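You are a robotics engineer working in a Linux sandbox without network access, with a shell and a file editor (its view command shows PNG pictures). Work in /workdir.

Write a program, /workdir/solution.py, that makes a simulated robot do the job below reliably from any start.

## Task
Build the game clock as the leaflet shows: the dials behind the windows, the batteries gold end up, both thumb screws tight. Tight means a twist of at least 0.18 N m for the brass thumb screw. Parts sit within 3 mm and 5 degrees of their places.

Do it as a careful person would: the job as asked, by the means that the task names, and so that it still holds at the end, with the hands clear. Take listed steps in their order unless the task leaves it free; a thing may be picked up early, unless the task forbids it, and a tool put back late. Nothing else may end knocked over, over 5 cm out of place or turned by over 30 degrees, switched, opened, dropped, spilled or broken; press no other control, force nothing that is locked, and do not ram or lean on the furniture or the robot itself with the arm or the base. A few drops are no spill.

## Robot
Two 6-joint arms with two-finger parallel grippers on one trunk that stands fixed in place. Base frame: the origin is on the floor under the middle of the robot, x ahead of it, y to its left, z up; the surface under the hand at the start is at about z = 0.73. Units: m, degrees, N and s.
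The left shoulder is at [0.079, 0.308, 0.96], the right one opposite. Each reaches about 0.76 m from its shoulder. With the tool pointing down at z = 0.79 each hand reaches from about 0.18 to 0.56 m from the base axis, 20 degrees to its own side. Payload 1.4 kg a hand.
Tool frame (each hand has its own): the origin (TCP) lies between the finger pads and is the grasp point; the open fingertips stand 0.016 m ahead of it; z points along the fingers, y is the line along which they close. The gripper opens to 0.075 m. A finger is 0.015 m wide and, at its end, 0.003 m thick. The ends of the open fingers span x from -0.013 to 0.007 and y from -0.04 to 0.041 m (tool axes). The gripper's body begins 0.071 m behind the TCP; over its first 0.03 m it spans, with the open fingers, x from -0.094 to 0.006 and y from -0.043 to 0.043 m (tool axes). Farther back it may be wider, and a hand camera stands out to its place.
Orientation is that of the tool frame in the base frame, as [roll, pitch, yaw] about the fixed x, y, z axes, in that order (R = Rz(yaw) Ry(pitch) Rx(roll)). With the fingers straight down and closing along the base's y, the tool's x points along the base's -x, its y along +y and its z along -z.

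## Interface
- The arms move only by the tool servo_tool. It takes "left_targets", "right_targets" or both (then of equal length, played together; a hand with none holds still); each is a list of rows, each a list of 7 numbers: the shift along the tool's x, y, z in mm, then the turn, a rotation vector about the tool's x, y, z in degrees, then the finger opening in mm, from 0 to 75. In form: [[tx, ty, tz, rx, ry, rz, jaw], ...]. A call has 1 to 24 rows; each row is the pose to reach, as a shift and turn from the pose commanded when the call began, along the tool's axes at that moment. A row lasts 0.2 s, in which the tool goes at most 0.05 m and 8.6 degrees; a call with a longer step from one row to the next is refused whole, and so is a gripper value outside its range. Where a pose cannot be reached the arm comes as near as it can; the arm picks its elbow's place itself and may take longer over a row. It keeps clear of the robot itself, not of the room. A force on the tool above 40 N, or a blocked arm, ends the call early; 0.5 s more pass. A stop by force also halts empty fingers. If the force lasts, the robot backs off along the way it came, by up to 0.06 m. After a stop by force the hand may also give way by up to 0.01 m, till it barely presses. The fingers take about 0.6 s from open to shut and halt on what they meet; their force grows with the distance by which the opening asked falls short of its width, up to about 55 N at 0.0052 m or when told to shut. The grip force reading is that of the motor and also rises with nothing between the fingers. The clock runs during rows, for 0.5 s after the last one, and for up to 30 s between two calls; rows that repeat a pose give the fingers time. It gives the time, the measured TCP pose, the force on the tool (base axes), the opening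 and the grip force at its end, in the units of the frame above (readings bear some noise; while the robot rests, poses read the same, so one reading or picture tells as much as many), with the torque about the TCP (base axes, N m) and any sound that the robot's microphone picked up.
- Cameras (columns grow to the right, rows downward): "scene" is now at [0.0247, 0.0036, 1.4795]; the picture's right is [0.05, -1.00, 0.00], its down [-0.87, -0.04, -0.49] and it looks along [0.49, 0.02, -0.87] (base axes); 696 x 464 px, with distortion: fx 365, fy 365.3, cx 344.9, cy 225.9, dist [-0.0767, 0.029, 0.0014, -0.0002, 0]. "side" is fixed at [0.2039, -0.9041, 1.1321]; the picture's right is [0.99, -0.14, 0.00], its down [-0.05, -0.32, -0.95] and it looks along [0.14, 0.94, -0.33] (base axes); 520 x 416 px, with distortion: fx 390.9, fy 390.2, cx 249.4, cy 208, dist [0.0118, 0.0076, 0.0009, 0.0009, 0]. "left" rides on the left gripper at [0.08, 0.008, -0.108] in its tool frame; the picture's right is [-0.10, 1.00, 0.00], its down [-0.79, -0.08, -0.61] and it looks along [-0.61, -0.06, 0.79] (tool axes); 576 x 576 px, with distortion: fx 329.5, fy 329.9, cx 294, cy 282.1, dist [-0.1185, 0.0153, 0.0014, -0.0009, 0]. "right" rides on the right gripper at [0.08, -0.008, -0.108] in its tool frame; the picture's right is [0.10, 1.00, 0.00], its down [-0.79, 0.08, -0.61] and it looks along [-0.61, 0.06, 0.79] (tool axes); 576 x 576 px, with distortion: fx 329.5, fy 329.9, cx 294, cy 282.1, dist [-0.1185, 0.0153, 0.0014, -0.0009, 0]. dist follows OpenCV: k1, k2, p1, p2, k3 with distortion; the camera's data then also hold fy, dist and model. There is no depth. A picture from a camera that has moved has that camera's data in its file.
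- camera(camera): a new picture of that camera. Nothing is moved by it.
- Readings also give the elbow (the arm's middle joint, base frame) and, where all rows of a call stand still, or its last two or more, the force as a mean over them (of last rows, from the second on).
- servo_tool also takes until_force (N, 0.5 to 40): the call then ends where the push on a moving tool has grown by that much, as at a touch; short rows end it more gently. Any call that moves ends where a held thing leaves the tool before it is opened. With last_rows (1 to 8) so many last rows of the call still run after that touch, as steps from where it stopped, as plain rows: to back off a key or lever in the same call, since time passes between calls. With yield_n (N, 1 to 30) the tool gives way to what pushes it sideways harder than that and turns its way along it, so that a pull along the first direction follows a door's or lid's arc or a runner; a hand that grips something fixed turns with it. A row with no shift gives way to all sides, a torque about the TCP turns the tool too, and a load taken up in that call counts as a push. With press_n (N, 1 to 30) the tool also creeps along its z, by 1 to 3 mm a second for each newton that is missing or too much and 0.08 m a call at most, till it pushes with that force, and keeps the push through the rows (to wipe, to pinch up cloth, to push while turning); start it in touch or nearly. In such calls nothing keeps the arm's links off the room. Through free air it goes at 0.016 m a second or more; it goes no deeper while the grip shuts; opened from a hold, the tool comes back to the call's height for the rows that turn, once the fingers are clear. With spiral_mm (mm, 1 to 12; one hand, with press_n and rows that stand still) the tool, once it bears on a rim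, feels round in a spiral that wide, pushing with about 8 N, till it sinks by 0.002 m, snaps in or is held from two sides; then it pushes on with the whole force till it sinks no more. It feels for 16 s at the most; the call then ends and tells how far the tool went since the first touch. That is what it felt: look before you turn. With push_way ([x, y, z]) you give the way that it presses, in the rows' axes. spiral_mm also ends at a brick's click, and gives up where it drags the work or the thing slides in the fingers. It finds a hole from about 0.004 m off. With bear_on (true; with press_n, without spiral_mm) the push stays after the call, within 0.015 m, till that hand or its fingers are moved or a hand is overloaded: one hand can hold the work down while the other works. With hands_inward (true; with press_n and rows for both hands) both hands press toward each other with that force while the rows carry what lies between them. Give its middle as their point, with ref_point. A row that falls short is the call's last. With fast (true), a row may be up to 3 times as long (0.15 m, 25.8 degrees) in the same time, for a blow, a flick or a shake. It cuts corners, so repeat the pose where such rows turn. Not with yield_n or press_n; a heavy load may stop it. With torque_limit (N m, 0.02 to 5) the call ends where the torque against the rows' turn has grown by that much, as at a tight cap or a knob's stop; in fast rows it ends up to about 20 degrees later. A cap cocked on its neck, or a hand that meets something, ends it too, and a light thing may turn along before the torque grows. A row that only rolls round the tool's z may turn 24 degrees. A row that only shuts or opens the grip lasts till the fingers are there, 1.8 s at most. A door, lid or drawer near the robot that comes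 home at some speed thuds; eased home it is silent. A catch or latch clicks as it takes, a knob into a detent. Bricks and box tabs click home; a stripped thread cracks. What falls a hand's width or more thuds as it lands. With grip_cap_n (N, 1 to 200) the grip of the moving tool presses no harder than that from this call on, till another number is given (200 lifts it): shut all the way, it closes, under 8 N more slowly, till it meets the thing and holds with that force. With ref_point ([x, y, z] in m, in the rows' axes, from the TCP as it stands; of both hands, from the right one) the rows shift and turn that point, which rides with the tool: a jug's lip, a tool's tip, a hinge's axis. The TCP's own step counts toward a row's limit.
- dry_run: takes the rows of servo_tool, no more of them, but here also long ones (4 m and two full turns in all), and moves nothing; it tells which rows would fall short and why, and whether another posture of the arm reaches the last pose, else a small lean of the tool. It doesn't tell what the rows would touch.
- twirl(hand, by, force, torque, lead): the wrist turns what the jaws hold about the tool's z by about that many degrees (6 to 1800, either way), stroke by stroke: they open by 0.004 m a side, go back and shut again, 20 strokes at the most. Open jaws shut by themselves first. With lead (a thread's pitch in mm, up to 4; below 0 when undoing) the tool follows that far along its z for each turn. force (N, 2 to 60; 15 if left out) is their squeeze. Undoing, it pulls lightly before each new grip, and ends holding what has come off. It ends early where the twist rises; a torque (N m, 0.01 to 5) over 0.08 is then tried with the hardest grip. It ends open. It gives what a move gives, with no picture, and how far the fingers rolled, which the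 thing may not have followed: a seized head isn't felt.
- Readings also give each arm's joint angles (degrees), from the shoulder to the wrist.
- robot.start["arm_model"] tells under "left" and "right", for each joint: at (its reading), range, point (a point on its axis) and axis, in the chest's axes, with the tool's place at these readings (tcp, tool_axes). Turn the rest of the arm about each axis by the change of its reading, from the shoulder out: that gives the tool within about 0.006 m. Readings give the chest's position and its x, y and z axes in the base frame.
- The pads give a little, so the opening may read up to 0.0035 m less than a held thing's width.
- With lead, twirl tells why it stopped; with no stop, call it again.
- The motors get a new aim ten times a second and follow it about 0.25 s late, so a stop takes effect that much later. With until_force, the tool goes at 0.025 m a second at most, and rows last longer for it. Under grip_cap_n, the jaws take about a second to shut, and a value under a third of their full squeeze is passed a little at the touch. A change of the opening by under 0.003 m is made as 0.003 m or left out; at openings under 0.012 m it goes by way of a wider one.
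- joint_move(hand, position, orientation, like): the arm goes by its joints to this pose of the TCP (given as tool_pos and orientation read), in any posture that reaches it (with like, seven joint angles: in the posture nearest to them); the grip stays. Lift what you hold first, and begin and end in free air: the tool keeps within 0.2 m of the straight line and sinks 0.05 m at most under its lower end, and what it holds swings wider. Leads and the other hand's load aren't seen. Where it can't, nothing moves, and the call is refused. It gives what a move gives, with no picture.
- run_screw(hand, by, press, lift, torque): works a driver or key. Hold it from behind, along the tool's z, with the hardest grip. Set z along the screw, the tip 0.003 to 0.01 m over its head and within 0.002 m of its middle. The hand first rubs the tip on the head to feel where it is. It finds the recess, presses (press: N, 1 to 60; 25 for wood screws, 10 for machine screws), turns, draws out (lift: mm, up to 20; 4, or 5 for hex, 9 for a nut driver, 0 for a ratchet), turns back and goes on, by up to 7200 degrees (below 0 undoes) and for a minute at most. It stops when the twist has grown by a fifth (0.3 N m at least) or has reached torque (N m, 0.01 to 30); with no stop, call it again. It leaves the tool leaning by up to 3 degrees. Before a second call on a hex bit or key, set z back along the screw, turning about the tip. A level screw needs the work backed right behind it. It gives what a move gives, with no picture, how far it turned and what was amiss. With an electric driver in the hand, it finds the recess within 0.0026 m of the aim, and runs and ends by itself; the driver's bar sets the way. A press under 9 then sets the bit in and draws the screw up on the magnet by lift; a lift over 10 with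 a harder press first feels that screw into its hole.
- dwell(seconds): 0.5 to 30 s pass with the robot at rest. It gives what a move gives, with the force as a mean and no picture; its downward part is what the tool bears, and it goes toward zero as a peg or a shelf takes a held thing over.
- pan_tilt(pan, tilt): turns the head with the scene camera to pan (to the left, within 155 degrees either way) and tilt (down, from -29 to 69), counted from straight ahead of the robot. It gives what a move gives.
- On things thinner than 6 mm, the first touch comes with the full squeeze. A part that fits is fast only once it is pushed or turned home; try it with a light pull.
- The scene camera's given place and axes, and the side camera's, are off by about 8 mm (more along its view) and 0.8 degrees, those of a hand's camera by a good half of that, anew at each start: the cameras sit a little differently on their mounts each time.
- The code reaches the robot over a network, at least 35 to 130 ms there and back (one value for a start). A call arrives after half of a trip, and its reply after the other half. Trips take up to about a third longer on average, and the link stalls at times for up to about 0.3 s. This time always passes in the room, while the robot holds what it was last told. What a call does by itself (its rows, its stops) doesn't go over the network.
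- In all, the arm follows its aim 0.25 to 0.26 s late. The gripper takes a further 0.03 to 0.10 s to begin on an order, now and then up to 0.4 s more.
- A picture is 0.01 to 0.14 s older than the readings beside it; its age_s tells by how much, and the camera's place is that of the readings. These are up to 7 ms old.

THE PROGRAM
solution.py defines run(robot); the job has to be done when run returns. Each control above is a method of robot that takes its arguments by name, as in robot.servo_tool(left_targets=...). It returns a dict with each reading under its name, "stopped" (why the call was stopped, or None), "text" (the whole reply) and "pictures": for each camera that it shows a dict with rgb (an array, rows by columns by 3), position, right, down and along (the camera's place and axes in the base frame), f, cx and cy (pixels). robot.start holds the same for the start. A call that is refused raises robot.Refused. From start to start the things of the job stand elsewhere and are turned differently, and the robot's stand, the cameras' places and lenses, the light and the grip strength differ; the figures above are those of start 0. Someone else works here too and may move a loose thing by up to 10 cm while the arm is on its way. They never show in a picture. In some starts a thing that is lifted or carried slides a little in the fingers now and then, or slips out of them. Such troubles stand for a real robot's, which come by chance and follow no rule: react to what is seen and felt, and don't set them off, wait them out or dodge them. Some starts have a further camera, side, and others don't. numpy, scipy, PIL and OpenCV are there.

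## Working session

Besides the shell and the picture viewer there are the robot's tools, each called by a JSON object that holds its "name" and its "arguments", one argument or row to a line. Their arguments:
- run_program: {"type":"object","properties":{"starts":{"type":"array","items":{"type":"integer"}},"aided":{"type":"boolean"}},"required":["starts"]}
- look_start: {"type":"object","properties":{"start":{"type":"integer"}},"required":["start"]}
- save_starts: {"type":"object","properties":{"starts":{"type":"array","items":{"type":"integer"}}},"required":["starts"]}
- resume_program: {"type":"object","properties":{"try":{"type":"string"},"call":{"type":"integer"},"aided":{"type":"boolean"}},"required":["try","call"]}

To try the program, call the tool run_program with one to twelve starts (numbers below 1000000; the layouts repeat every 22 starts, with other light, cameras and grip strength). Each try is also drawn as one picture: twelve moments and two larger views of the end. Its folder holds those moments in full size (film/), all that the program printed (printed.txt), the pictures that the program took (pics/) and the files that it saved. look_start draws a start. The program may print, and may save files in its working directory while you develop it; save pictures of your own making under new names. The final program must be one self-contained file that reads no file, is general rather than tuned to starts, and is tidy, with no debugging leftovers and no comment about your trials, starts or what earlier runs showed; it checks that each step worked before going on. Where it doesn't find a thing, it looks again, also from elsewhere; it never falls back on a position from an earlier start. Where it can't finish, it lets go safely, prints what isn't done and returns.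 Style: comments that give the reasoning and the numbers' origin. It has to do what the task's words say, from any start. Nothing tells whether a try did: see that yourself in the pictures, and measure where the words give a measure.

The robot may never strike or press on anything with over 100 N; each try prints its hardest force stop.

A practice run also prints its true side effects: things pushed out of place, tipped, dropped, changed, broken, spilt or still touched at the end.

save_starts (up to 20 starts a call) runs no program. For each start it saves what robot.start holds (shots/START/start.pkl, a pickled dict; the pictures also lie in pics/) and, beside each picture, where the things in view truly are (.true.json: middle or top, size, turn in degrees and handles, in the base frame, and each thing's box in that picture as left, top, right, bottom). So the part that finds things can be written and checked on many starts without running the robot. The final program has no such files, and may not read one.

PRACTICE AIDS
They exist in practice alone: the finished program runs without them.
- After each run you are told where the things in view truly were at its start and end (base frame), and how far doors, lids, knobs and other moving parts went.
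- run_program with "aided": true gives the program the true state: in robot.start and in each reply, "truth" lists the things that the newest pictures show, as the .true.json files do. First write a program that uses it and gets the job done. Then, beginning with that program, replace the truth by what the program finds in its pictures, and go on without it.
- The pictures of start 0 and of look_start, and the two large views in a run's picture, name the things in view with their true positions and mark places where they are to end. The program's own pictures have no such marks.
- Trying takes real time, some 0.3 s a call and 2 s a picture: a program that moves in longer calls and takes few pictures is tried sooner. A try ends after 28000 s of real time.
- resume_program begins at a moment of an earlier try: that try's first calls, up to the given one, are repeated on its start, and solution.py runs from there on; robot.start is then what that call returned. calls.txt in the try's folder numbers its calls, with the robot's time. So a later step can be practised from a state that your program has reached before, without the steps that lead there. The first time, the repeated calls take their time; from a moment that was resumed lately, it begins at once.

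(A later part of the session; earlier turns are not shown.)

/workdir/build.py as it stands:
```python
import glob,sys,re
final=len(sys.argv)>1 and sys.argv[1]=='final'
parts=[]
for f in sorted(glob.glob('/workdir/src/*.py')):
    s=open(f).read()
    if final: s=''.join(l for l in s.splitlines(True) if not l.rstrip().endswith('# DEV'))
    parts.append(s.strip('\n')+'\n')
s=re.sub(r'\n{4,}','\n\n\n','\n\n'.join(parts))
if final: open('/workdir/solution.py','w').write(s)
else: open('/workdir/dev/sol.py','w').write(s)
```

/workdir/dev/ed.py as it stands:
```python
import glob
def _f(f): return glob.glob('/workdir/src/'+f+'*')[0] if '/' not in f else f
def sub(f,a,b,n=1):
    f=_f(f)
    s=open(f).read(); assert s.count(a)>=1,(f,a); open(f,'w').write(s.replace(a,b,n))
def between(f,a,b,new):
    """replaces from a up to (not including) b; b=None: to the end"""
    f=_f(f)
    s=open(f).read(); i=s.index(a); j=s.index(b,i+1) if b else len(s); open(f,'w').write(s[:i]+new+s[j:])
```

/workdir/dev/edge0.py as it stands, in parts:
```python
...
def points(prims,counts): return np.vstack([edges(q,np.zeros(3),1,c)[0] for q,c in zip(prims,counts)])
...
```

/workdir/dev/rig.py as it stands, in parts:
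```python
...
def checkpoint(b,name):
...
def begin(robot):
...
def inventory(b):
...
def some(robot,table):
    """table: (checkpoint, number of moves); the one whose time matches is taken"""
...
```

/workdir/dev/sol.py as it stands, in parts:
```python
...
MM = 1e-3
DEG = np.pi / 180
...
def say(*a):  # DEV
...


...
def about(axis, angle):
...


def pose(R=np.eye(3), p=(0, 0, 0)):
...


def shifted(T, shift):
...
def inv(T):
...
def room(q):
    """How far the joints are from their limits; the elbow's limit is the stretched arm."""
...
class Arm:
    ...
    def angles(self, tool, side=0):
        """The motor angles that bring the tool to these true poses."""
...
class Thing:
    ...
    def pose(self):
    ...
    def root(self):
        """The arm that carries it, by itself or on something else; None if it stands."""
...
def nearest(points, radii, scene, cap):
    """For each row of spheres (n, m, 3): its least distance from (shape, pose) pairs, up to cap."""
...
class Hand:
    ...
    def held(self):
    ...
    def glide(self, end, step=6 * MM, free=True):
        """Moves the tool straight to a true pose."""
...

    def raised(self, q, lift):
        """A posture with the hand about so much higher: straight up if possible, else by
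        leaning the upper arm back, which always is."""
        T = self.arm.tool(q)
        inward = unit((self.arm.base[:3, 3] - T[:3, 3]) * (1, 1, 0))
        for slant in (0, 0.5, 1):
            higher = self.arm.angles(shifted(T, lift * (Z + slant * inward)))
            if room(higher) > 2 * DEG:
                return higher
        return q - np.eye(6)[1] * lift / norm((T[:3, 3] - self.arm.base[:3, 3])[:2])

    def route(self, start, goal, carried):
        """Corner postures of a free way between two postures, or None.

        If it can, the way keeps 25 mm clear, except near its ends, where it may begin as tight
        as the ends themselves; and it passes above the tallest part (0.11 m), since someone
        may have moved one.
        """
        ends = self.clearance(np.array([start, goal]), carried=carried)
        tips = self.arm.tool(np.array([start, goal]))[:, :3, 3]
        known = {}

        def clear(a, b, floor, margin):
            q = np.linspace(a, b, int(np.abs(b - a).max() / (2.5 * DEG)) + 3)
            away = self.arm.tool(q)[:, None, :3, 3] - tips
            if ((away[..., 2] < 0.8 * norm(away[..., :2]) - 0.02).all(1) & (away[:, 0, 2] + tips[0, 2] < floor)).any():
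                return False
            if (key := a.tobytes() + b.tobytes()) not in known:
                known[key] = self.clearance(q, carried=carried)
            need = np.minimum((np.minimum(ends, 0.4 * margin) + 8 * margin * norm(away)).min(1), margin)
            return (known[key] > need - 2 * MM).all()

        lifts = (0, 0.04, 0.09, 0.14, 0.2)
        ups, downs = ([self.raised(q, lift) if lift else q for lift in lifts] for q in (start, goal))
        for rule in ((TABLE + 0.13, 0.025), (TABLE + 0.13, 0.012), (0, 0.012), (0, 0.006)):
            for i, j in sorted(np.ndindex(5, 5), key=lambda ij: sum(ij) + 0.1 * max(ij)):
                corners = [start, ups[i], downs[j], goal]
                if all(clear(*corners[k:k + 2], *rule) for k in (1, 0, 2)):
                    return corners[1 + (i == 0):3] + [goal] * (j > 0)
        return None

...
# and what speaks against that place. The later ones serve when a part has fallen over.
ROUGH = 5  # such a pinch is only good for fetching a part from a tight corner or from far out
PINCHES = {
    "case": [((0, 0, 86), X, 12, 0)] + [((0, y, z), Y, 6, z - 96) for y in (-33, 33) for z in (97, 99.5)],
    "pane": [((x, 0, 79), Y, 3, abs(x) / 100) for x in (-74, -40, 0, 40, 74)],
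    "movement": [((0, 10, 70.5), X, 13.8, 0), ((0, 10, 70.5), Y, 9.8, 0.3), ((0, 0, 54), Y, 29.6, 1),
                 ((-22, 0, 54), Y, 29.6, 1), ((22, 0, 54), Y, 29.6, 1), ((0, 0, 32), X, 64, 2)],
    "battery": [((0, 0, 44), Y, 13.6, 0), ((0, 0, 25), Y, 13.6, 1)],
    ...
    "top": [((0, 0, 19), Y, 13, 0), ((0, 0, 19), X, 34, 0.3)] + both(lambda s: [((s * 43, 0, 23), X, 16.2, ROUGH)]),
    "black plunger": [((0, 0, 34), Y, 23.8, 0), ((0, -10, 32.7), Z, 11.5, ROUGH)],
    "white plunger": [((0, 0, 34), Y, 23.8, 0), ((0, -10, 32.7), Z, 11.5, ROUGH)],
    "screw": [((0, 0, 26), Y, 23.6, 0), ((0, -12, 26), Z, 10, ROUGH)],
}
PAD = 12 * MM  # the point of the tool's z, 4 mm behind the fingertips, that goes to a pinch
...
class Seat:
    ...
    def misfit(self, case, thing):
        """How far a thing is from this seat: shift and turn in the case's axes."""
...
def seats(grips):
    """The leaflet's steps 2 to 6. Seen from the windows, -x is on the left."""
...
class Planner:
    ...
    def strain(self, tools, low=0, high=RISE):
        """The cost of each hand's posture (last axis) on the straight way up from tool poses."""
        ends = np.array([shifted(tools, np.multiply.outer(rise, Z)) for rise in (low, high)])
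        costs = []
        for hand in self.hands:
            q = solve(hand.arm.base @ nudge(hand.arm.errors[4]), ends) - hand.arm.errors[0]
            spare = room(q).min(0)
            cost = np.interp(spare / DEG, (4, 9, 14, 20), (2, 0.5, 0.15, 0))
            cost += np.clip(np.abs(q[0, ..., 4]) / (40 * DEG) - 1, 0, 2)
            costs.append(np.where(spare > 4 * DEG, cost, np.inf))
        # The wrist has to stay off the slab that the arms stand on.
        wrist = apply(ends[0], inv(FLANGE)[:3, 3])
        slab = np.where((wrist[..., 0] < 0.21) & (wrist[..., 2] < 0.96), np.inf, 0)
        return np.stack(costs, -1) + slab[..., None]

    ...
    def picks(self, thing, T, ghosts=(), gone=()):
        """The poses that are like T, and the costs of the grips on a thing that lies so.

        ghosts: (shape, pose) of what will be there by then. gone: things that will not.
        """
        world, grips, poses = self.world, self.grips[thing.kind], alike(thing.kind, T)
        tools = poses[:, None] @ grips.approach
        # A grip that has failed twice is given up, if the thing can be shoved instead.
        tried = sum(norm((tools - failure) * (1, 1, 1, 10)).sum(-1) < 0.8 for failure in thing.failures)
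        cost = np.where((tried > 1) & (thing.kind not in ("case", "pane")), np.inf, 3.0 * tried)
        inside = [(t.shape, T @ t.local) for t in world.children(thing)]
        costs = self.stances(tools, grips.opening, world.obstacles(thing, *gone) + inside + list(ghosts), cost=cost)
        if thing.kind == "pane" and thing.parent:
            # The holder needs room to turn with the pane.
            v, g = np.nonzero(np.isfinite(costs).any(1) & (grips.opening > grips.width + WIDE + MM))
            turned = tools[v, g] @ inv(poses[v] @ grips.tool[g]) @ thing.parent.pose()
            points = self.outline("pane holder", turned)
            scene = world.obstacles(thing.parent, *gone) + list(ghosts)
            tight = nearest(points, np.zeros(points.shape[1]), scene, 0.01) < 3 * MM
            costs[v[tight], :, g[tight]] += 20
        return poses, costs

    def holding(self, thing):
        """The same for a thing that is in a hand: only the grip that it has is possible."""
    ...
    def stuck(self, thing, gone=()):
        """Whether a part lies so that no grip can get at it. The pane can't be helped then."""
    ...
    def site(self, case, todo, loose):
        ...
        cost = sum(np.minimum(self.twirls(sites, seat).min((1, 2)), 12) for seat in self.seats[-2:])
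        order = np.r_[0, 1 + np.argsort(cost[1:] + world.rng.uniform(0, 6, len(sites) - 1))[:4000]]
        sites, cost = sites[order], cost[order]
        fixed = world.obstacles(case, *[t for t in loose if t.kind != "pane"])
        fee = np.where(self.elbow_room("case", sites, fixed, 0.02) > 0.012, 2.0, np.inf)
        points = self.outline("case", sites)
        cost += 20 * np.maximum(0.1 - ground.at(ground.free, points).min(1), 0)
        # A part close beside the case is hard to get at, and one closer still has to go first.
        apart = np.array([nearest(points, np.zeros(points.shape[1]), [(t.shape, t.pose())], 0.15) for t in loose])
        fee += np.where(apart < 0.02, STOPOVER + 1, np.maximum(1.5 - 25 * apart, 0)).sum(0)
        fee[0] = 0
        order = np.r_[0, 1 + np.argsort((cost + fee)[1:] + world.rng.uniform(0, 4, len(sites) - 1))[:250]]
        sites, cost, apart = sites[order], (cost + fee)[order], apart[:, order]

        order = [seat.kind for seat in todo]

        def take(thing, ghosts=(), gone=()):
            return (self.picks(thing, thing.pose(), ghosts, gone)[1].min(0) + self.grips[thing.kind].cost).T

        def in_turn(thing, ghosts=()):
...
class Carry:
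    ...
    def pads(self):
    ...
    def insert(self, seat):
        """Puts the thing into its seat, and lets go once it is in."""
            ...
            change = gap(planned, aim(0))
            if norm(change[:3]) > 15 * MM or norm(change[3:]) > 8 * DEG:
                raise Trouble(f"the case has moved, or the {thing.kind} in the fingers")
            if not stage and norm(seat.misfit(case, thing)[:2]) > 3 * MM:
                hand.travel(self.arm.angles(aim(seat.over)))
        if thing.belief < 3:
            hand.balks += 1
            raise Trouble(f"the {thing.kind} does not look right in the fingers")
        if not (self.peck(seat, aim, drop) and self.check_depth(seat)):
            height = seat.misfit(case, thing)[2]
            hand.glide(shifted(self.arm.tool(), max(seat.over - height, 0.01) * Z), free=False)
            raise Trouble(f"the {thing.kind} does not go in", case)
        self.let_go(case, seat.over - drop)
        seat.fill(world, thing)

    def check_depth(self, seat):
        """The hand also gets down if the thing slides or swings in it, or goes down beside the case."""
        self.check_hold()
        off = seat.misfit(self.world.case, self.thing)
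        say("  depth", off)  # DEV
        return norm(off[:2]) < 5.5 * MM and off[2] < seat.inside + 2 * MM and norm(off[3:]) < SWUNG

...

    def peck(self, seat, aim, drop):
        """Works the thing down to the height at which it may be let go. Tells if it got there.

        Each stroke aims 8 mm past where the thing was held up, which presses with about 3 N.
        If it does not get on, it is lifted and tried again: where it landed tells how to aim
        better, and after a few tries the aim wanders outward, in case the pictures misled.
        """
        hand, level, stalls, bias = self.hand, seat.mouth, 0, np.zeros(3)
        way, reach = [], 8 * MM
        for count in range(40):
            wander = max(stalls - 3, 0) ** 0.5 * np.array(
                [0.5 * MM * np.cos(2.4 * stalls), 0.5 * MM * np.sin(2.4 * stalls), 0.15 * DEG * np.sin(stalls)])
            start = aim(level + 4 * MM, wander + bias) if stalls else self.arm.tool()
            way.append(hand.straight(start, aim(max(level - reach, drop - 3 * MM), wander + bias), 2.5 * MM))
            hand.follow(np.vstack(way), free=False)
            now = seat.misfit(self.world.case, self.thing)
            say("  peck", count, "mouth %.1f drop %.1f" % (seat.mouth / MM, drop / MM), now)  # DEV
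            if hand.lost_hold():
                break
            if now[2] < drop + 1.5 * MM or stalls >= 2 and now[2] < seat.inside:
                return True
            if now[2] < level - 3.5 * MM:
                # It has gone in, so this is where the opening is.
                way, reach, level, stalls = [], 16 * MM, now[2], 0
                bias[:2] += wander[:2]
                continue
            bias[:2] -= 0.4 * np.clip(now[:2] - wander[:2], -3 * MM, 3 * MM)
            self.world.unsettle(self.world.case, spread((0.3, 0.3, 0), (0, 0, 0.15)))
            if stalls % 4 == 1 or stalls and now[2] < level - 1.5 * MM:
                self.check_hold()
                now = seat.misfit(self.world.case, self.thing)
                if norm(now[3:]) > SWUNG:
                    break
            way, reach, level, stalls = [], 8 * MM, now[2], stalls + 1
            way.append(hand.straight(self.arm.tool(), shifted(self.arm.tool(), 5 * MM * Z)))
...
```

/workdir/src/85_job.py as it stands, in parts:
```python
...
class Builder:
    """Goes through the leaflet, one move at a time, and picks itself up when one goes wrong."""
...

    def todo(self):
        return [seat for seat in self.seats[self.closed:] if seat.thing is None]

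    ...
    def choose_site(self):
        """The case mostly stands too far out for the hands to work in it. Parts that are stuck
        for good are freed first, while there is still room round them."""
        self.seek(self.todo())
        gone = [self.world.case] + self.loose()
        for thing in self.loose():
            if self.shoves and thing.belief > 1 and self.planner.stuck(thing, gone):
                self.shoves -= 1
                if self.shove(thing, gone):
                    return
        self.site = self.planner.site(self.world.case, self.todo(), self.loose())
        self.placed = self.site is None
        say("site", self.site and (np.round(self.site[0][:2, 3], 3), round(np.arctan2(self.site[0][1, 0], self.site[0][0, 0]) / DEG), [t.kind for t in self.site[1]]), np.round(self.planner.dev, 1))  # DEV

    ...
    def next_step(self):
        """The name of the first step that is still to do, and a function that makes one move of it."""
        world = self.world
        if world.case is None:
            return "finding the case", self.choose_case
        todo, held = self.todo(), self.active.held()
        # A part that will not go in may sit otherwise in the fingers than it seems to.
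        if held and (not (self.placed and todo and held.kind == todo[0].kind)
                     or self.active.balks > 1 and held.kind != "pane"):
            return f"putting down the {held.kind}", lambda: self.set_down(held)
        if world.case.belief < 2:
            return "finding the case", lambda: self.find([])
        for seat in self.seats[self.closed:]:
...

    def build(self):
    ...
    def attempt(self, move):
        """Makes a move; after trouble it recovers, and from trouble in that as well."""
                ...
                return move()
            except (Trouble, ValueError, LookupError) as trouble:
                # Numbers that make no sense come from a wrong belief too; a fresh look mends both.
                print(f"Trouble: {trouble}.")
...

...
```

```bash
cd /workdir/dev; cat > e1.py <<'E'
from ed import *
# stems
sub('70','''    "black plunger": [((0, 0, 34), Y, 23.8, 0), ((0, -10, 32.7), Z, 11.5, ROUGH)],
    "white plunger": [((0, 0, 34), Y, 23.8, 0), ((0, -10, 32.7), Z, 11.5, ROUGH)],
    "screw": [((0, 0, 26), Y, 23.6, 0), ((0, -12, 26), Z, 10, ROUGH)],
}''','''    "plunger": [((0, 0, 34), Y, 23.8, 0), ((0, -10, 32.7), Z, 11.5, ROUGH), ((0, 0, 17), Y, 7.2, ROUGH)],
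    "screw": [((0, 0, 26), Y, 23.6, 0), ((0, -12, 26), Z, 10, ROUGH), ((0, 0, 9), Y, 4.8, ROUGH)],
}
PINCHES["black plunger"] = PINCHES["white plunger"] = PINCHES.pop("plunger")''')
sub('70','''ROUGH = 5  # such a pinch is only good for fetching a part from a tight corner or from far out''','''ROUGH = 5  # such a pinch only serves to fetch a part from a tight corner, or off its head''')
# planner
sub('75','''            spare = room(q).min(0)
''','''            # The wrist's stop comes sooner by its offset; with the arm far out, by nearly twice that.
            spare = np.minimum(room(q), room(q + hand.arm.errors[0] * (0, 0, 0, 1.8, 0, 0))).min(0)
''')
sub('75','''        if thing.kind == "pane" and thing.parent:
''','''        costs[:, [hand.held() not in (None, thing) for hand in self.hands]] = np.inf
        if thing.kind == "pane" and isinstance(thing.parent, Thing):
''')
sub('75','''        apart = np.array([nearest(points, np.zeros(points.shape[1]), [(t.shape, t.pose())], 0.15) for t in loose])
''','''        apart = np.array([nearest(points, np.zeros(points.shape[1]), [(t.shape, t.pose())] * (not t.root()), 0.15)
                          for t in loose])
''')
sub('75','''            return (self.picks(thing, thing.pose(), ghosts, gone)[1].min(0) + self.grips[thing.kind].cost).T
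''','''            costs = (self.holding(thing) if thing.root() else self.picks(thing, thing.pose(), ghosts, gone))[1]
            return (costs.min(0) + self.grips[thing.kind].cost).T
''')
# routes
sub('60','''    def raised(self, q, lift):
''','''    def raised(self, q, lift, slants=(0, 0.5, 1)):
''')
sub('60','''        for slant in (0, 0.5, 1):
''','''        for slant in slants:
''')
sub('60','''        lifts = (0, 0.04, 0.09, 0.14, 0.2)
        ups, downs = ([self.raised(q, lift) if lift else q for lift in lifts] for q in (start, goal))
''','''        # The way bows outward round the shoulder, so the last choice draws the hand in as well.
        ups, downs = ([q] + [self.raised(q, lift) for lift in (0.04, 0.09, 0.14, 0.2)] + [self.raised(q, 0.14, [1])]
                      for q in (start, goal))
''')
sub('60','np.ndindex(5, 5)','np.ndindex(6, 6)')
# threading the pane
sub('80','''        if not (self.peck(seat, aim, drop) and self.check_depth(seat)):
''','''        felt = self.thread(seat, local) if seat.kind == "pane" else np.zeros(3)
        if not (self.peck(seat, aim, drop, felt) and self.check_depth(seat)):
''')
sub('80','''    def check_depth(self, seat):
''','''    def thread(self, seat, local):
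        """Brings the pane into the case's mouth, which is only 2 mm longer, and up to the front wall.

        The corner nearer to the fingers dips in first, well clear of the walls, and slides along to
        the end wall; then the other follows. Returns how far off the walls were felt to be.
        """
        case, felt = self.world.case, np.zeros(3)
        side = np.sign((inv(case.pose()) @ self.pads())[0, 3])
        corner = shifted(seat.local, side * seat.half * X)

        def aim(along, back, depth, tilt):
            tilted = corner @ pose(about(Y, side * tilt * DEG)) @ inv(corner) @ local
            return self.aim(case.pose() @ shifted(tilted, np.array([side * along, back, -depth]) * MM + seat.mouth * Z))

        # The post between the movements ends 12 mm down. Each wall is aimed past by about 3 mm.
        stages = np.array([aim(-4, 3.5, -5, 3), aim(-4, 3.5, 5, 3), aim(4, 3.5, 5, 3), aim(4, 3.5, 6, 0),
                           aim(2, -3.5, 6, 0)])
        if room(self.arm.angles(stages)).min() > 0:
            for n, stage in enumerate(stages):
                self.hand.glide(stage, 2.5 * MM, free=False)
                say("  thread", seat.misfit(case, self.thing))  # DEV
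            felt[:2] = np.clip(seat.misfit(case, self.thing)[:2] - (side * MM / 2, 0), -3 * MM, 3 * MM)
        return felt

    def check_depth(self, seat):
''')
sub('80','''        corner = shifted(seat.local, side * seat.half * X)
''','''        corner = shifted(seat.local, side * self.thing.shape.high[0] * X)
''')
sub('80','''            for n, stage in enumerate(stages):
''','''            for stage in stages:
''')
sub('80','''    def peck(self, seat, aim, drop):''','''    def peck(self, seat, aim, drop, felt):''')
sub('80','''        hand, level, stalls, bias = self.hand, seat.mouth, 0, np.zeros(3)
        way, reach = [], 8 * MM
        for count in range(40):
''','''        hand, level, stalls, way, reach = self.hand, seat.mouth, 0, [], 8 * MM
        # The pane is kept leaning on the front wall. Many strokes would swing it in the fingers.
        bias, strokes = (felt - 1.5 * MM * Y, 18) if seat.kind == "pane" else (felt.copy(), 40)
        for count in range(strokes):
''')
sub('80','''np.clip(now[:2] - wander[:2], -3 * MM, 3 * MM)''','''np.clip((now[:3] - wander - felt)[:2], -3 * MM, 3 * MM)''')
# builder
sub('85','''    def todo(self):
''','''    def laden(self):
        """The hand that holds something; if neither does, the active one."""
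        return next((hand for hand in (self.active, *self.hands) if hand.held()), self.active)

    def todo(self):
''')
sub('85','''        todo, held = self.todo(), self.active.held()
        # A part that will not go in may sit otherwise in the fingers than it seems to.
        if held and (not (self.placed and todo and held.kind == todo[0].kind)
                     or self.active.balks > 1 and held.kind != "pane"):
            return''','''        todo, held = self.todo(), self.laden().held()
        # A part that will not go in may sit otherwise in the fingers than it seems to. But the pane
        # stays in the hand, since it could not be taken up again.
        wanted = held and self.placed and todo and held.kind == todo[0].kind and self.laden().balks < 2
        if held and held.kind != "pane" and not wanted:
            return''')
sub('85','''            if self.shoves and thing.belief > 1 and self.planner.stuck(thing, gone):
''','''            if self.shoves and thing.belief > 1 and not self.laden().held() and self.planner.stuck(thing, gone):
''')
sub('85','''            except (Trouble, ValueError, LookupError) as trouble:
''','''            except (Trouble, ArithmeticError, AttributeError, LookupError, TypeError, ValueError) as trouble:
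''')
E
python e1.py; cd ..; python build.py; cd dev; python mock.py 044_start183:363 044_start191:119 2>&1 | cut -c1-160 | head -70
```

```text
##### 044_start183 ['MISS battery', 'MISS battery', 'MISS black plunger', 'MISS case', 'holder [3.2 1.  0. ] yaw -0.6 tilt 0.0 b4', 'MISS movement', 'MISS movem
white plunger right cost 11.8 None tilt 40/50 skew 0 t 678.5
white plunger left cost 1.6 10 tilt 35/55 skew 0 t 586.9
screw left cost 1.8 10 tilt 18/55 skew 0 t 613.0999999999998
screw right cost 4.6 None tilt 25/24 skew 0 t 709.9
screw right cost 0.5 15 tilt 36/30 skew 0 t 733.9
twirl right tilt 10 stroke 150 t 754.3
twirl right tilt 0 stroke 150 t 773.8999999999997
The clock is built; its screws took over 0.39 and 0.39 N m.
cpu 11
##### 044_start191 ['MISS case', 'FALSE case [0.55 0.18 0.89] b4']
case left cost 4.0 None tilt 47/50 skew 0 t 247.3
site (array([0.42, 0.06]), -105, []) [12.5 11.2 63.1]
case left cost 0.0 0 tilt 50/50 skew 0 t 264.50000000000006
pane left cost 0.9 0 tilt 10/10 skew 0 t 292.1000000000002
movement left cost 0.4 0 tilt 10/10 skew 0 t 333.9000000000003
movement left cost 0.6 0 tilt 10/10 skew 0 t 371.1000000000004
rocker left cost 0.6 0 tilt 0/0 skew 0 t 404.70000000000044
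battery left cost 0.5 6 tilt 20/20 skew 0 t 424.7000000000005
battery left cost 0.5 6 tilt 20/20 skew 0 t 451.70000000000056
top right cost 0.7 0 tilt 20/20 skew 0 t 220.3
black plunger left cost 0.0 1 tilt 10/10 skew 0 t 481.5000000000006
white plunger right cost 1.6 7 tilt 50/50 skew 0 t 247.5
screw left cost 0.9 2 tilt 27/40 skew 0 t 510.5000000000007
screw right cost 3.6 2 tilt 4/70 skew 0 t 283.7
twirl left tilt 10 stroke 150 t 540.9000000000008
twirl right tilt 0 stroke 150 t 321.7000000000001
The clock is built; its screws took over 0.39 and 0.39 N m.
cpu 54
```

```bash
cd /workdir/dev; cat runner.py; cat >> rig.py <<'E'
@quiet
def until(robot,n):
    b=begin(robot);b.attempt(b.survey);inventory(b);step=b.next_step
    b.next_step=lambda:(None,None) if b.seats[n].thing else step()
    del b.next_step
    Builder._step=Builder.next_step;Builder.next_step=lambda s:(None,None) if s.seats[n].thing else s._step()
    b.build();checkpoint(b,'end')
E
cat > ../solution.py <<'E'
import sys
sys.path.insert(0,'/workdir/dev')
from rig import *
def run(robot): until(robot,0)
E
```

```text
import os; os.environ['OMP_NUM_THREADS']='1'; os.environ['OPENBLAS_NUM_THREADS']='1'
import sys; sys.path.insert(0,'/workdir/dev')
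from rig import *
def run(robot): whole(robot)
```

{"name": "run_program", "arguments": {
  "starts": [181,185,189,114,115,148]
}}

```text
start 181: the program ran to its end; ended at 364 s after 192 calls; force stops 0; side effects: none; picture: runs/045_start181/film.png
truly, at the start (base frame, m): wooden clock case middle [0.561, 0.127, 0.782], turned 104.0 degrees; clear dial pane middle [0.623, 0.365, 0.778], turned -92.0 degrees; clock movement middle [0.433, 0.594, 0.768], turned -3.0 degrees; blue battery middle [0.505, 0.269, 0.755], turned -180.0 degrees; black clock plunger middle [0.56, 0.307, 0.75], turned 124.0 degrees; clock movement middle [0.503, -0.136, 0.768], turned -43.0 degrees; blue battery middle [0.458, -0.235, 0.755], turned 179.0 degrees; white clock plunger middle [0.354, -0.03, 0.75], turned 41.0 degrees; orange rocker bar middle [0.405, 0.26, 0.734], turned -40.0 degrees; wooden clock top middle [0.731, -0.146, 0.745], turned 91.0 degrees; brass thumb screw middle [0.358, 0.397, 0.739], turned -100.0 degrees; brass thumb screw middle [0.365, -0.165, 0.739], turned -76.0 degrees; small parts holder middle [0.41, 0.42, 0.741], turned -90.0 degrees; small parts holder middle [0.41, -0.18, 0.741], turned -90.0 degrees; rocker rest middle [0.445, 0.12, 0.736], turned -90.0 degrees
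truly, at the end (base frame, m): wooden clock case middle [0.482, 0.32, 0.782], turned 75.0 degrees; clear dial pane middle [0.51, 0.313, 0.785], turned -105.0 degrees; clock movement middle [0.433, 0.594, 0.768], turned -3.0 degrees; blue battery middle [0.54, 0.499, 0.755], turned -175.0 degrees; black clock plunger middle [0.56, 0.307, 0.75], turned 124.0 degrees; clock movement middle [0.503, -0.136, 0.768], turned -43.0 degrees; blue battery middle [0.458, -0.235, 0.755], turned 179.0 degrees; white clock plunger middle [0.354, -0.03, 0.75], turned 41.0 degrees; orange rocker bar middle [0.437, 0.001, 0.734], turned -30.0 degrees; wooden clock top middle [0.731, -0.146, 0.745], turned 91.0 degrees; brass thumb screw middle [0.358, 0.397, 0.739], turned -100.0 degrees; brass thumb screw middle [0.365, -0.165, 0.739], turned -76.0 degrees; pane holder middle [0.621, 0.364, 0.74], turned -102.0 degrees; rocker rest middle [0.445, 0.12, 0.736], turned -90.0 degrees; small parts holder middle [0.41, 0.42, 0.741], turned -90.0 degrees; game clock leaflet middle [0.801, 0.217, 0.863], turned -82.0 degrees
1x the case is not where it was.

start 185: the program ran to its end; ended at 301 s after 158 calls; force stops 0; side effects: none; picture: runs/045_start185/film.png
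truly, at the start (base frame, m): wooden clock case middle [0.621, 0.017, 0.782], turned -72.0 degrees; clear dial pane middle [0.666, 0.276, 0.778], turned -99.0 degrees; clock movement middle [0.352, 0.2, 0.768], turned 4.0 degrees; blue battery middle [0.469, 0.069, 0.755], turned -21.0 degrees; black clock plunger middle [0.521, 0.443, 0.75], turned -26.0 degrees; clock movement middle [0.328, -0.132, 0.768], turned -90.0 degrees; blue battery middle [0.472, -0.247, 0.755], turned 83.0 degrees; white clock plunger middle [0.659, -0.227, 0.75], turned -143.0 degrees; orange rocker bar middle [0.47, -0.1, 0.734], turned -99.0 degrees; wooden clock top middle [0.572, -0.222, 0.745], turned -88.0 degrees; brass thumb screw middle [0.506, 0.195, 0.739], turned -159.0 degrees; brass thumb screw middle [0.489, -0.348, 0.739], turned 49.0 degrees; small parts holder middle [0.36, -0.28, 0.741], turned -90.0 degrees; rocker rest middle [0.395, 0.02, 0.736], turned -90.0 degrees; small parts holder middle [0.463, 0.412, 0.741], turned -122.0 degrees
truly, at the end (base frame, m): wooden clock case middle [0.359, 0.197, 0.782], turned -90.0 degrees; clear dial pane middle [0.331, 0.198, 0.785], turned 90.0 degrees; clock movement middle [0.379, 0.499, 0.768], turned 30.0 degrees; blue battery middle [0.469, 0.069, 0.755], turned -21.0 degrees; black clock plunger middle [0.521, 0.443, 0.75], turned -26.0 degrees; clock movement middle [0.328, -0.132, 0.768], turned -90.0 degrees; blue battery middle [0.472, -0.247, 0.755], turned 83.0 degrees; white clock plunger middle [0.659, -0.227, 0.75], turned -143.0 degrees; orange rocker bar middle [0.47, -0.1, 0.734], turned -99.0 degrees; wooden clock top middle [0.572, -0.222, 0.745], turned -88.0 degrees; brass thumb screw middle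 [0.506, 0.195, 0.739], turned -159.0 degrees; brass thumb screw middle [0.489, -0.348, 0.739], turned 49.0 degrees; rocker rest middle [0.395, 0.02, 0.736], turned -90.0 degrees; small parts holder middle [0.463, 0.412, 0.741], turned -122.0 degrees; small parts holder middle [0.36, -0.28, 0.741], turned -90.0 degrees; pane holder middle [0.665, 0.275, 0.74], turned -121.0 degrees
1x the hand does not get down to the pane.

start 189: the program ran to its end; ended at 279 s after 152 calls; force stops 0; side effects: none; picture: runs/045_start189/film.png
truly, at the start (base frame, m): wooden clock case middle [0.607, 0.096, 0.782], turned -93.0 degrees; clear dial pane middle [0.619, 0.357, 0.778], turned -88.0 degrees; clock movement middle [0.55, 0.391, 0.768], turned -106.0 degrees; blue battery middle [0.483, 0.12, 0.755], turned 133.0 degrees; black clock plunger middle [0.33, 0.238, 0.75], turned 101.0 degrees; clock movement middle [0.507, -0.33, 0.768], turned -108.0 degrees; blue battery middle [0.462, -0.109, 0.755], turned 22.0 degrees; white clock plunger middle [0.41, -0.109, 0.75], turned -66.0 degrees; orange rocker bar middle [0.41, 0.101, 0.736], turned -143.0 degrees; wooden clock top middle [0.599, -0.171, 0.745], turned 43.0 degrees; brass thumb screw middle [0.449, 0.184, 0.739], turned 167.0 degrees; brass thumb screw middle [0.456, -0.198, 0.739], turned -157.0 degrees; small parts holder middle [0.36, 0.37, 0.741], turned -90.0 degrees; small parts holder middle [0.36, -0.23, 0.741], turned -90.0 degrees
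truly, at the end (base frame, m): wooden clock case middle [0.397, 0.22, 0.782], turned -150.0 degrees; clear dial pane middle [0.383, 0.245, 0.785], turned -150.0 degrees; clock movement middle [0.55, 0.391, 0.768], turned -106.0 degrees; blue battery middle [0.483, 0.12, 0.755], turned 133.0 degrees; black clock plunger middle [0.341, -0.059, 0.75], turned 94.0 degrees; clock movement middle [0.507, -0.33, 0.768], turned -108.0 degrees; blue battery middle [0.462, -0.109, 0.755], turned 22.0 degrees; white clock plunger middle [0.41, -0.109, 0.75], turned -66.0 degrees; orange rocker bar middle [0.41, 0.101, 0.736], turned -143.0 degrees; wooden clock top middle [0.599, -0.171, 0.745], turned 43.0 degrees; brass thumb screw middle [0.42, 0.539, 0.739], turned 103.0 degrees; brass thumb screw middle [0.456, -0.198, 0.739], turned -157.0 degrees; small parts holder middle [0.36, 0.37, 0.741], turned -90.0 degrees; rocker rest middle [0.353, 0.069, 0.736], turned -93.0 degrees; pane holder middle [0.619, 0.358, 0.74], turned -110.0 degrees; small parts holder middle [0.36, -0.23, 0.741], turned -90.0 degrees

start 114: the program ran to its end; ended at 276 s after 142 calls; force stops 0; side effects: none; picture: runs/045_start114/film.png
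truly, at the start (base frame, m): wooden clock case middle [0.49, 0.108, 0.782], turned -91.0 degrees; clear dial pane middle [0.512, 0.359, 0.778], turned -95.0 degrees; clock movement middle [0.32, 0.229, 0.768], turned -27.0 degrees; blue battery middle [0.249, 0.305, 0.755], turned -123.0 degrees; black clock plunger middle [0.581, 0.224, 0.75], turned -90.0 degrees; clock movement middle [0.589, -0.026, 0.768], turned -131.0 degrees; blue battery middle [0.56, 0.104, 0.755], turned -31.0 degrees; white clock plunger middle [0.401, -0.19, 0.75], turned 169.0 degrees; orange rocker bar middle [0.277, 0.084, 0.734], turned 117.0 degrees; wooden clock top middle [0.509, -0.229, 0.745], turned -90.0 degrees; brass thumb screw middle [0.405, 0.265, 0.739], turned 79.0 degrees; brass thumb screw middle [0.605, -0.164, 0.739], turned -30.0 degrees; rocker rest middle [0.345, 0.07, 0.736], turned -90.0 degrees; small parts holder middle [0.31, -0.23, 0.741], turned -90.0 degrees; small parts holder middle [0.31, 0.37, 0.741], turned -90.0 degrees; pane holder middle [0.513, 0.359, 0.74], turned -95.0 degrees
truly, at the end (base frame, m): wooden clock case middle [0.34, -0.038, 0.782], turned 165.0 degrees; clear dial pane middle [0.347, -0.011, 0.785], turned 165.0 degrees; clock movement middle [0.32, 0.229, 0.768], turned -27.0 degrees; blue battery middle [0.249, 0.305, 0.755], turned -123.0 degrees; black clock plunger middle [0.581, 0.224, 0.75], turned -90.0 degrees; clock movement middle [0.589, -0.026, 0.768], turned -131.0 degrees; blue battery middle [0.56, 0.104, 0.755], turned -31.0 degrees; white clock plunger middle [0.401, -0.19, 0.75], turned 169.0 degrees; orange rocker bar middle [0.277, 0.084, 0.734], turned 117.0 degrees; wooden clock top middle [0.509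, -0.229, 0.745], turned -90.0 degrees; brass thumb screw middle [0.405, 0.265, 0.739], turned 79.0 degrees; brass thumb screw middle [0.605, -0.164, 0.739], turned -30.0 degrees; rocker rest middle [0.345, 0.07, 0.736], turned -90.0 degrees; small parts holder middle [0.31, -0.23, 0.741], turned -90.0 degrees; small parts holder middle [0.31, 0.37, 0.741], turned -90.0 degrees; game clock leaflet middle [0.759, 0.088, 0.863], turned -90.0 degrees

start 115: the program ran to its end; ended at 330 s after 180 calls; force stops 1, the hardest at 40 N; side effects: none; picture: runs/045_start115/film.png
truly, at the start (base frame, m): wooden clock case middle [0.561, 0.127, 0.782], turned 104.0 degrees; clear dial pane middle [0.623, 0.365, 0.778], turned -92.0 degrees; clock movement middle [0.433, 0.594, 0.768], turned -3.0 degrees; blue battery middle [0.505, 0.269, 0.755], turned -180.0 degrees; black clock plunger middle [0.56, 0.307, 0.75], turned 124.0 degrees; clock movement middle [0.503, -0.136, 0.768], turned -43.0 degrees; blue battery middle [0.458, -0.235, 0.755], turned 179.0 degrees; white clock plunger middle [0.354, -0.03, 0.75], turned 41.0 degrees; orange rocker bar middle [0.405, 0.26, 0.734], turned -40.0 degrees; wooden clock top middle [0.731, -0.146, 0.745], turned 91.0 degrees; brass thumb screw middle [0.358, 0.397, 0.739], turned -100.0 degrees; brass thumb screw middle [0.365, -0.165, 0.739], turned -76.0 degrees; small parts holder middle [0.41, 0.42, 0.741], turned -90.0 degrees; small parts holder middle [0.41, -0.18, 0.741], turned -90.0 degrees; pane holder middle [0.624, 0.365, 0.74], turned -92.0 degrees; rocker rest middle [0.445, 0.12, 0.736], turned -90.0 degrees
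truly, at the end (base frame, m): wooden clock case middle [0.443, 0.258, 0.782], turned 45.0 degrees; clear dial pane middle [0.463, 0.239, 0.785], turned -135.0 degrees; clock movement middle [0.433, 0.594, 0.768], turned -3.0 degrees; blue battery middle [0.441, -0.041, 0.755], turned 87.0 degrees; black clock plunger middle [0.382, 0.678, 0.75], turned 163.0 degrees; clock movement middle [0.503, -0.136, 0.768], turned -43.0 degrees; blue battery middle [0.458, -0.235, 0.755], turned 179.0 degrees; white clock plunger middle [0.354, -0.03, 0.75], turned 41.0 degrees; orange rocker bar middle [0.521, 0.478, 0.734], turned 90.0 degrees; wooden clock top middle [0.731, -0.146, 0.745], turned 91.0 degrees; brass thumb screw middle [0.358, 0.397, 0.739], turned -100.0 degrees; brass thumb screw middle [0.365, -0.165, 0.739], turned -76.0 degrees; rocker rest middle [0.445, 0.12, 0.736], turned -90.0 degrees; small parts holder middle [0.41, 0.42, 0.741], turned -90.0 degrees; pane holder middle [0.629, 0.363, 0.74], turned -102.0 degrees; game clock leaflet middle [0.801, 0.217, 0.863], turned -82.0 degrees
1x the left arm was stopped: stopped in row 9 (left hand): the force on the tool pas

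start 148: the program ran to its end; ended at 297 s after 159 calls; force stops 0; side effects: none; picture: runs/045_start148/film.png
truly, at the start (base frame, m): wooden clock case middle [0.635, 0.153, 0.782], turned -177.0 degrees; clear dial pane middle [0.587, 0.442, 0.778], turned -94.0 degrees; clock movement middle [0.368, 0.264, 0.768], turned -79.0 degrees; blue battery middle [0.567, 0.313, 0.755], turned 42.0 degrees; black clock plunger middle [0.371, 0.625, 0.75], turned 81.0 degrees; clock movement middle [0.475, 0.016, 0.768], turned -86.0 degrees; blue battery middle [0.393, -0.209, 0.755], turned 171.0 degrees; white clock plunger middle [0.468, -0.145, 0.75], turned -76.0 degrees; orange rocker bar middle [0.505, 0.283, 0.734], turned 98.0 degrees; wooden clock top middle [0.624, -0.051, 0.745], turned -60.0 degrees; brass thumb screw middle [0.462, 0.606, 0.739], turned 86.0 degrees; brass thumb screw middle [0.488, -0.08, 0.739], turned 10.0 degrees; small parts holder middle [0.41, -0.08, 0.741], turned -90.0 degrees; small parts holder middle [0.41, 0.52, 0.741], turned -90.0 degrees; rocker rest middle [0.445, 0.22, 0.736], turned -90.0 degrees; pane holder middle [0.588, 0.442, 0.74], turned -94.0 degrees
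truly, at the end (base frame, m): wooden clock case middle [0.372, 0.178, 0.782], turned 90.0 degrees; clear dial pane middle [0.4, 0.177, 0.785], turned 90.0 degrees; clock movement middle [0.4, 0.359, 0.768], turned 0.0 degrees; blue battery middle [0.567, 0.313, 0.755], turned 42.0 degrees; black clock plunger middle [0.371, 0.625, 0.75], turned 81.0 degrees; clock movement middle [0.475, 0.016, 0.768], turned -86.0 degrees; blue battery middle [0.393, -0.209, 0.755], turned 171.0 degrees; white clock plunger middle [0.468, -0.145, 0.75], turned -76.0 degrees; orange rocker bar middle [0.505, 0.283, 0.734], turned 98.0 degrees; wooden clock top middle [0.624, -0.051, 0.745], turned -60.0 degrees; brass thumb screw middle [0.462, 0.606, 0.739], turned 86.0 degrees; brass thumb screw middle [0.488, -0.08, 0.739], turned 10.0 degrees; rocker rest middle [0.445, 0.22, 0.736], turned -90.0 degrees; small parts holder middle [0.41, -0.08, 0.741], turned -90.0 degrees; pane holder middle [0.587, 0.442, 0.74], turned -94.0 degrees; small parts holder middle [0.41, 0.52, 0.741], turned -90.0 degrees
1x the hand does not get down to the pane.
```

```bash
cd /workdir/runs; for s in 181 185 189 114 115 148; do echo "### $s"; sed -n '/the pane (part 1)/,$p' 045_start$s/log.txt | grep -E "^pane|thread|peck|Trouble|depth|miss" | cut -c1-130; done; grep -B12 -A6 "was stopped" 045_start115/log.txt | cut -c1-220
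```

```text
### 181
pane left cost 4.5 0 tilt 40/40 skew 11 t 264.9
  miss [1.0, 1.1, -1.9, -0.2, 0.0, 0.2]
  miss [-1.8, -2.0, 2.4, 0.4, -0.2, 0.4]
  miss [-2.4, -0.8, 3.5, 0.5, -0.1, 0.3]
  miss [1.8, -0.3, -1.3, 0.4, -0.0, 0.2]
Trouble: the case is not where it was.
pane left cost 3.0 0 tilt 8/40 skew 0 t 311.0
  thread [4.7, 4.0, 99.8, 0.1, -2.7, 0.2]
  thread [3.9, 5.2, 91.4, 0.4, -2.8, 0.1]
  thread [0.1, 5.1, 91.2, 0.3, -3.5, 0.3]
  thread [-0.1, 3.6, 88.4, 0.1, -1.3, -0.2]
  thread [1.4, 0.5, 86.4, 0.8, -0.8, 0.2]
  peck 0 mouth 92.0 drop 23.4 [2.7, 0.1, 82.4, 0.5, -0.3, 0.2]
  peck 1 mouth 92.0 drop 23.4 [2.3, 0.6, 63.8, 0.6, -0.0, -0.1]
  peck 2 mouth 92.0 drop 23.4 [1.7, 0.7, 47.4, 0.6, -0.0, 0.1]
  peck 3 mouth 92.0 drop 23.4 [2.4, 0.7, 30.4, 0.4, -0.2, 0.1]
  peck 4 mouth 92.0 drop 23.4 [2.8, 0.6, 19.8, 0.4, -0.1, 0.2]
  depth [1.7, 0.5, 19.9, 0.5, -0.1, -0.1]
### 185
pane left cost 8.6 1 tilt 60/60 skew 22 t 158.8
  miss [3.0, 1.9, 0.8, -0.4, 0.3, 0.6]
  miss [-5.5, -3.7, -2.5, 0.3, -0.1, -0.4]
  miss [-4.4, -3.4, 0.3, 0.4, -0.3, -1.0]
  miss [2.7, 1.9, 1.5, 0.0, -0.1, -0.3]
Trouble: the hand does not get down to the pane.
pane left cost 11.2 1 tilt 60/60 skew 22 t 239.8
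  miss [0.8, -0.3, 1.2, -0.0, 0.0, -0.1]
  thread [-5.4, 7.5, 99.4, 0.1, 2.8, 0.2]
  thread [-4.5, 7.4, 91.5, 0.6, 2.9, 0.2]
  thread [1.4, 6.1, 90.2, -0.1, 3.4, 0.5]
  thread [1.3, 3.7, 86.1, 0.1, 1.2, -0.2]
  thread [-0.0, -0.4, 84.4, 0.2, 0.4, -0.2]
  peck 0 mouth 92.0 drop 23.4 [-0.6, -0.4, 85.2, 0.3, 0.3, -0.1]
  peck 1 mouth 92.0 drop 23.4 [1.3, 2.9, 78.3, 0.9, -0.5, 0.2]
  peck 2 mouth 92.0 drop 23.4 [2.4, 3.8, 78.1, 0.8, -1.3, 0.9]
  peck 3 mouth 92.0 drop 23.4 [0.4, 0.2, 73.9, 0.1, -0.8, 0.4]
  peck 4 mouth 92.0 drop 23.4 [1.1, 0.0, 62.0, 0.7, -0.6, -0.1]
  peck 5 mouth 92.0 drop 23.4 [0.2, 0.2, 50.1, 0.7, -0.6, 0.2]
  peck 6 mouth 92.0 drop 23.4 [0.1, 0.3, 36.7, 0.5, -0.6, 0.2]
  peck 7 mouth 92.0 drop 23.4 [0.4, 0.5, 24.5, 0.5, -0.6, 0.1]
  depth [0.3, 0.1, 24.6, 0.5, -0.7, 0.2]
### 189
pane left cost 5.4 0 tilt 50/50 skew 22 t 225.8
  miss [1.2, -0.0, 0.9, 0.2, -0.1, -0.0]
  thread [5.2, 4.5, 100.9, -0.2, -2.9, -0.5]
  thread [5.8, 2.4, 89.8, -0.4, -3.4, -0.2]
  thread [-1.4, 3.1, 89.3, -0.2, -3.6, -0.5]
  thread [-1.0, 0.9, 83.2, -0.1, -1.0, 0.0]
  thread [-2.4, -1.0, 86.1, 0.5, -0.1, -0.0]
  peck 0 mouth 92.0 drop 23.4 [-1.0, -0.7, 83.7, 0.4, -0.2, -0.3]
  peck 1 mouth 92.0 drop 23.4 [-1.3, -0.1, 67.2, 0.5, -0.0, -0.3]
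  peck 2 mouth 92.0 drop 23.4 [-1.2, -0.6, 50.2, 0.3, -0.2, -0.0]
  peck 3 mouth 92.0 drop 23.4 [-1.8, -0.7, 34.6, 0.6, 0.1, -0.0]
  peck 4 mouth 92.0 drop 23.4 [-1.8, -0.7, 23.3, 0.4, 0.2, -0.1]
  depth [-1.4, -0.1, 23.5, 0.5, 0.1, -0.2]
### 114
pane left cost 0.8 0 tilt 10/10 skew 0 t 217.4
  miss [0.3, 0.6, 1.9, 0.1, -0.1, 0.0]
  miss [-0.1, -2.8, -1.1, 0.6, -0.1, 0.0]
  thread [-3.0, 3.1, 99.8, -0.3, 2.9, -0.3]
  thread [-3.8, 2.2, 90.7, 0.0, 3.1, 0.0]
  thread [-1.7, 3.5, 91.6, 0.3, 4.0, -0.0]
  thread [-1.6, 5.2, 85.1, -0.0, 1.2, -0.1]
  thread [-2.2, -0.8, 85.3, 0.3, 0.8, 0.2]
  peck 0 mouth 92.0 drop 20.5 [-2.1, -0.8, 84.1, 0.2, 0.3, 0.2]
  peck 1 mouth 92.0 drop 20.5 [-2.5, -0.7, 66.1, 0.3, 0.0, 0.3]
  peck 2 mouth 92.0 drop 20.5 [-3.6, -0.9, 48.5, 0.4, 0.2, 0.2]
  peck 3 mouth 92.0 drop 20.5 [-2.9, -0.2, 29.9, 0.4, -0.1, 0.2]
  peck 4 mouth 92.0 drop 20.5 [-3.0, -0.3, 19.1, 0.3, -0.2, 0.2]
  depth [-2.8, -0.1, 18.9, 0.3, -0.1, 0.2]
### 115
pane left cost 4.5 0 tilt 40/40 skew 11 t 272.2
  miss [-1.9, -1.5, 1.7, 0.4, -0.3, 0.1]
  miss [-0.0, 1.2, 0.1, 0.1, -0.1, -0.0]
Trouble: the left arm was stopped: stopped in row 9 (left hand): the force on the tool passed its limit at 40 N (the readings are 
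pane left cost 2.0 0 tilt 40/40 skew 0 t 296.6
  thread [2.1, 4.1, 98.5, 0.1, -2.7, -0.1]
  thread [3.9, 2.6, 89.8, -0.4, -2.9, 0.2]
  thread [-1.0, 3.6, 90.5, -0.4, -3.4, 0.5]
  thread [-0.8, 3.7, 87.7, -0.4, -1.5, 0.2]
  thread [-0.4, -0.2, 86.3, 0.2, -0.5, 0.2]
  peck 0 mouth 92.0 drop 23.4 [0.7, 0.4, 84.3, 0.4, 0.0, 0.0]
  peck 1 mouth 92.0 drop 23.4 [-0.2, -1.0, 69.0, 0.4, 0.0, -0.1]
  peck 2 mouth 92.0 drop 23.4 [0.1, -0.1, 53.8, -0.1, 0.1, 0.1]
  peck 3 mouth 92.0 drop 23.4 [-0.3, 0.4, 36.5, 0.3, 0.2, 0.2]
  peck 4 mouth 92.0 drop 23.4 [0.2, 0.8, 22.4, 0.4, -0.2, 0.2]
  depth [1.8, -0.1, 23.5, 0.4, -1.0, -0.0]
### 148
pane left cost 1.3 0 tilt 20/20 skew 0 t 189.2
  miss [-2.2, -3.9, 6.0, 0.5, -0.0, 0.3]
  miss [2.3, 4.4, -3.2, -0.8, 0.1, -0.4]
  miss [1.0, -1.0, -2.3, 0.2, -0.1, -0.1]
  miss [-1.9, -2.6, 7.7, 0.6, 0.0, 0.2]
Trouble: the hand does not get down to the pane.
pane left cost 1.8 0 tilt 40/40 skew 0 t 222.0
  miss [7.2, 3.2, 6.7, -0.7, 0.2, 0.7]
  miss [0.4, -0.0, 1.4, 0.0, 0.2, -0.0]
  thread [-3.3, 8.2, 99.4, 0.7, 2.7, 0.0]
  thread [-1.9, 4.2, 89.6, 0.1, 2.7, 0.1]
  thread [6.0, 5.6, 89.8, 0.7, 2.6, 0.2]
  thread [5.9, 4.8, 84.5, 0.2, -0.1, 0.3]
  thread [4.6, 1.2, 84.8, 1.0, -0.4, 0.3]
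  peck 0 mouth 92.0 drop 23.4 [4.8, 1.3, 82.9, 0.3, -0.4, 0.1]
  peck 1 mouth 92.0 drop 23.4 [4.5, 0.2, 81.8, 0.0, -0.1, 0.2]
  peck 2 mouth 92.0 drop 23.4 [4.6, 2.3, 81.8, 0.3, -0.3, 0.2]
  peck 3 mouth 92.0 drop 23.4 [3.6, 4.0, 82.2, 0.6, -0.1, 0.5]
  peck 4 mouth 92.0 drop 23.4 [3.8, 2.7, 82.2, 0.4, -0.2, -0.0]
  peck 5 mouth 92.0 drop 23.4 [3.6, 1.4, 82.2, 0.3, -0.3, 0.4]
  peck 6 mouth 92.0 drop 23.4 [3.6, 0.4, 82.1, 0.2, -0.3, 0.0]
  peck 7 mouth 92.0 drop 23.4 [1.6, 3.3, 81.2, 0.9, 0.3, 0.6]
  peck 8 mouth 92.0 drop 23.4 [2.0, 0.3, 70.4, 0.6, -0.3, 0.2]
  peck 9 mouth 92.0 drop 23.4 [1.9, 0.3, 53.4, 0.4, -0.3, 0.1]
  peck 10 mouth 92.0 drop 23.4 [2.7, 0.2, 34.9, 0.5, -0.3, 0.0]
  peck 11 mouth 92.0 drop 23.4 [1.9, 0.4, 21.3, 0.6, -0.3, -0.1]
  depth [0.6, 0.4, 20.3, 0.6, 0.4, -0.2]
  hold True False case True [-0.0, 0.1, 0.0, 0.1, 0.0, -0.0]
  down [-0.1, 1.0, 0.5, -0.1, -0.5, -0.1]
  put True [0.8, -1.7, 0.0, 0.1, 0.0, 0.3]
== the pane (part 1) | call 143 look 38 t 272 cpu 53
pane left cost 4.5 0 tilt 40/40 skew 11 t 272.2
  look 0 True False [0.0, 0.2, 0.1, 0.0, -0.0, 0.1]
  anchor [5.5, 5.4, -5.8, -1.3, -0.1, -1.0]
  look 1 False False [0.9, 3.6, 1.0, 0.3, -0.0, -0.3]
  look 2 False False [1.5, 6.5, 1.5, 0.5, -0.0, -0.5]
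  miss [-1.9, -1.5, 1.7, 0.4, -0.3, 0.1]
  miss [-0.0, 1.2, 0.1, 0.1, -0.1, -0.0]
  width 2.2 of 3.0, 52 N
Trouble: the left arm was stopped: stopped in row 9 (left hand): the force on the tool passed its limit at 40 N (the readings are from after the stop); the commanded pose is now the measured one.
== the pane (part 1) | call 159 look 41 t 297 cpu 55
pane left cost 2.0 0 tilt 40/40 skew 0 t 296.6
  anchor [-1.8, -1.3, 0.5, 0.2, -0.0, 0.2]
  hold True False case True [-0.5, -0.0, -0.5, -0.1, 0.4, -0.0]
  hold True False case True [0.7, -0.0, 0.7, 0.0, -0.5, -0.0]
  thread [2.1, 4.1, 98.5, 0.1, -2.7, -0.1]
```

```bash
cd /workdir; grep -n "^==\|^top\|Trouble" runs/039_start137/log.txt | sed -n 12,30p | cut -c1-140; cat > solution.py <<'E'
import os; os.environ['OMP_NUM_THREADS']='1'; os.environ['OPENBLAS_NUM_THREADS']='1'
import sys; sys.path.insert(0,'/workdir/dev')
from rig import *
def run(robot): some(robot,[('044_start183/c363',3),('039_start137/c328',3)])
E
```

```text
134:== the rocker (part 4) | call 247 look 61 t 441 cpu 65
149:== the battery (part 5) | call 272 look 69 t 478 cpu 69
164:== the battery (part 6) | call 296 look 77 t 516 cpu 73
184:== the top (part 7) | call 328 look 85 t 565 cpu 77
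185:top right cost 10.4 None tilt 50/50 skew 0 t 89.5
189:Trouble: the top can't be made out from above it.
190:== the top (part 7) | call 343 look 89 t 590 cpu 79
191:top right cost 13.7 None tilt 50/50 skew 0 t 590.2
198:Trouble: the fingers did not close on the top as they should.
199:== the top (part 7) | call 358 look 93 t 611 cpu 81
201:== the top (part 7) | call 366 look 95 t 628 cpu 82
203:== the top (part 7) | call 380 look 99 t 659 cpu 84
205:== the top (part 7) | call 393 look 103 t 682 cpu 87
207:== the top (part 7) | call 406 look 107 t 706 cpu 89
209:== the top (part 7) | call 419 look 111 t 730 cpu 91
211:== the top (part 7) | call 432 look 115 t 753 cpu 93
213:== the top (part 7) | call 445 look 119 t 775 cpu 95
215:== the top (part 7) | call 458 look 123 t 799 cpu 97
217:== the top (part 7) | call 471 look 127 t 822 cpu 99
```

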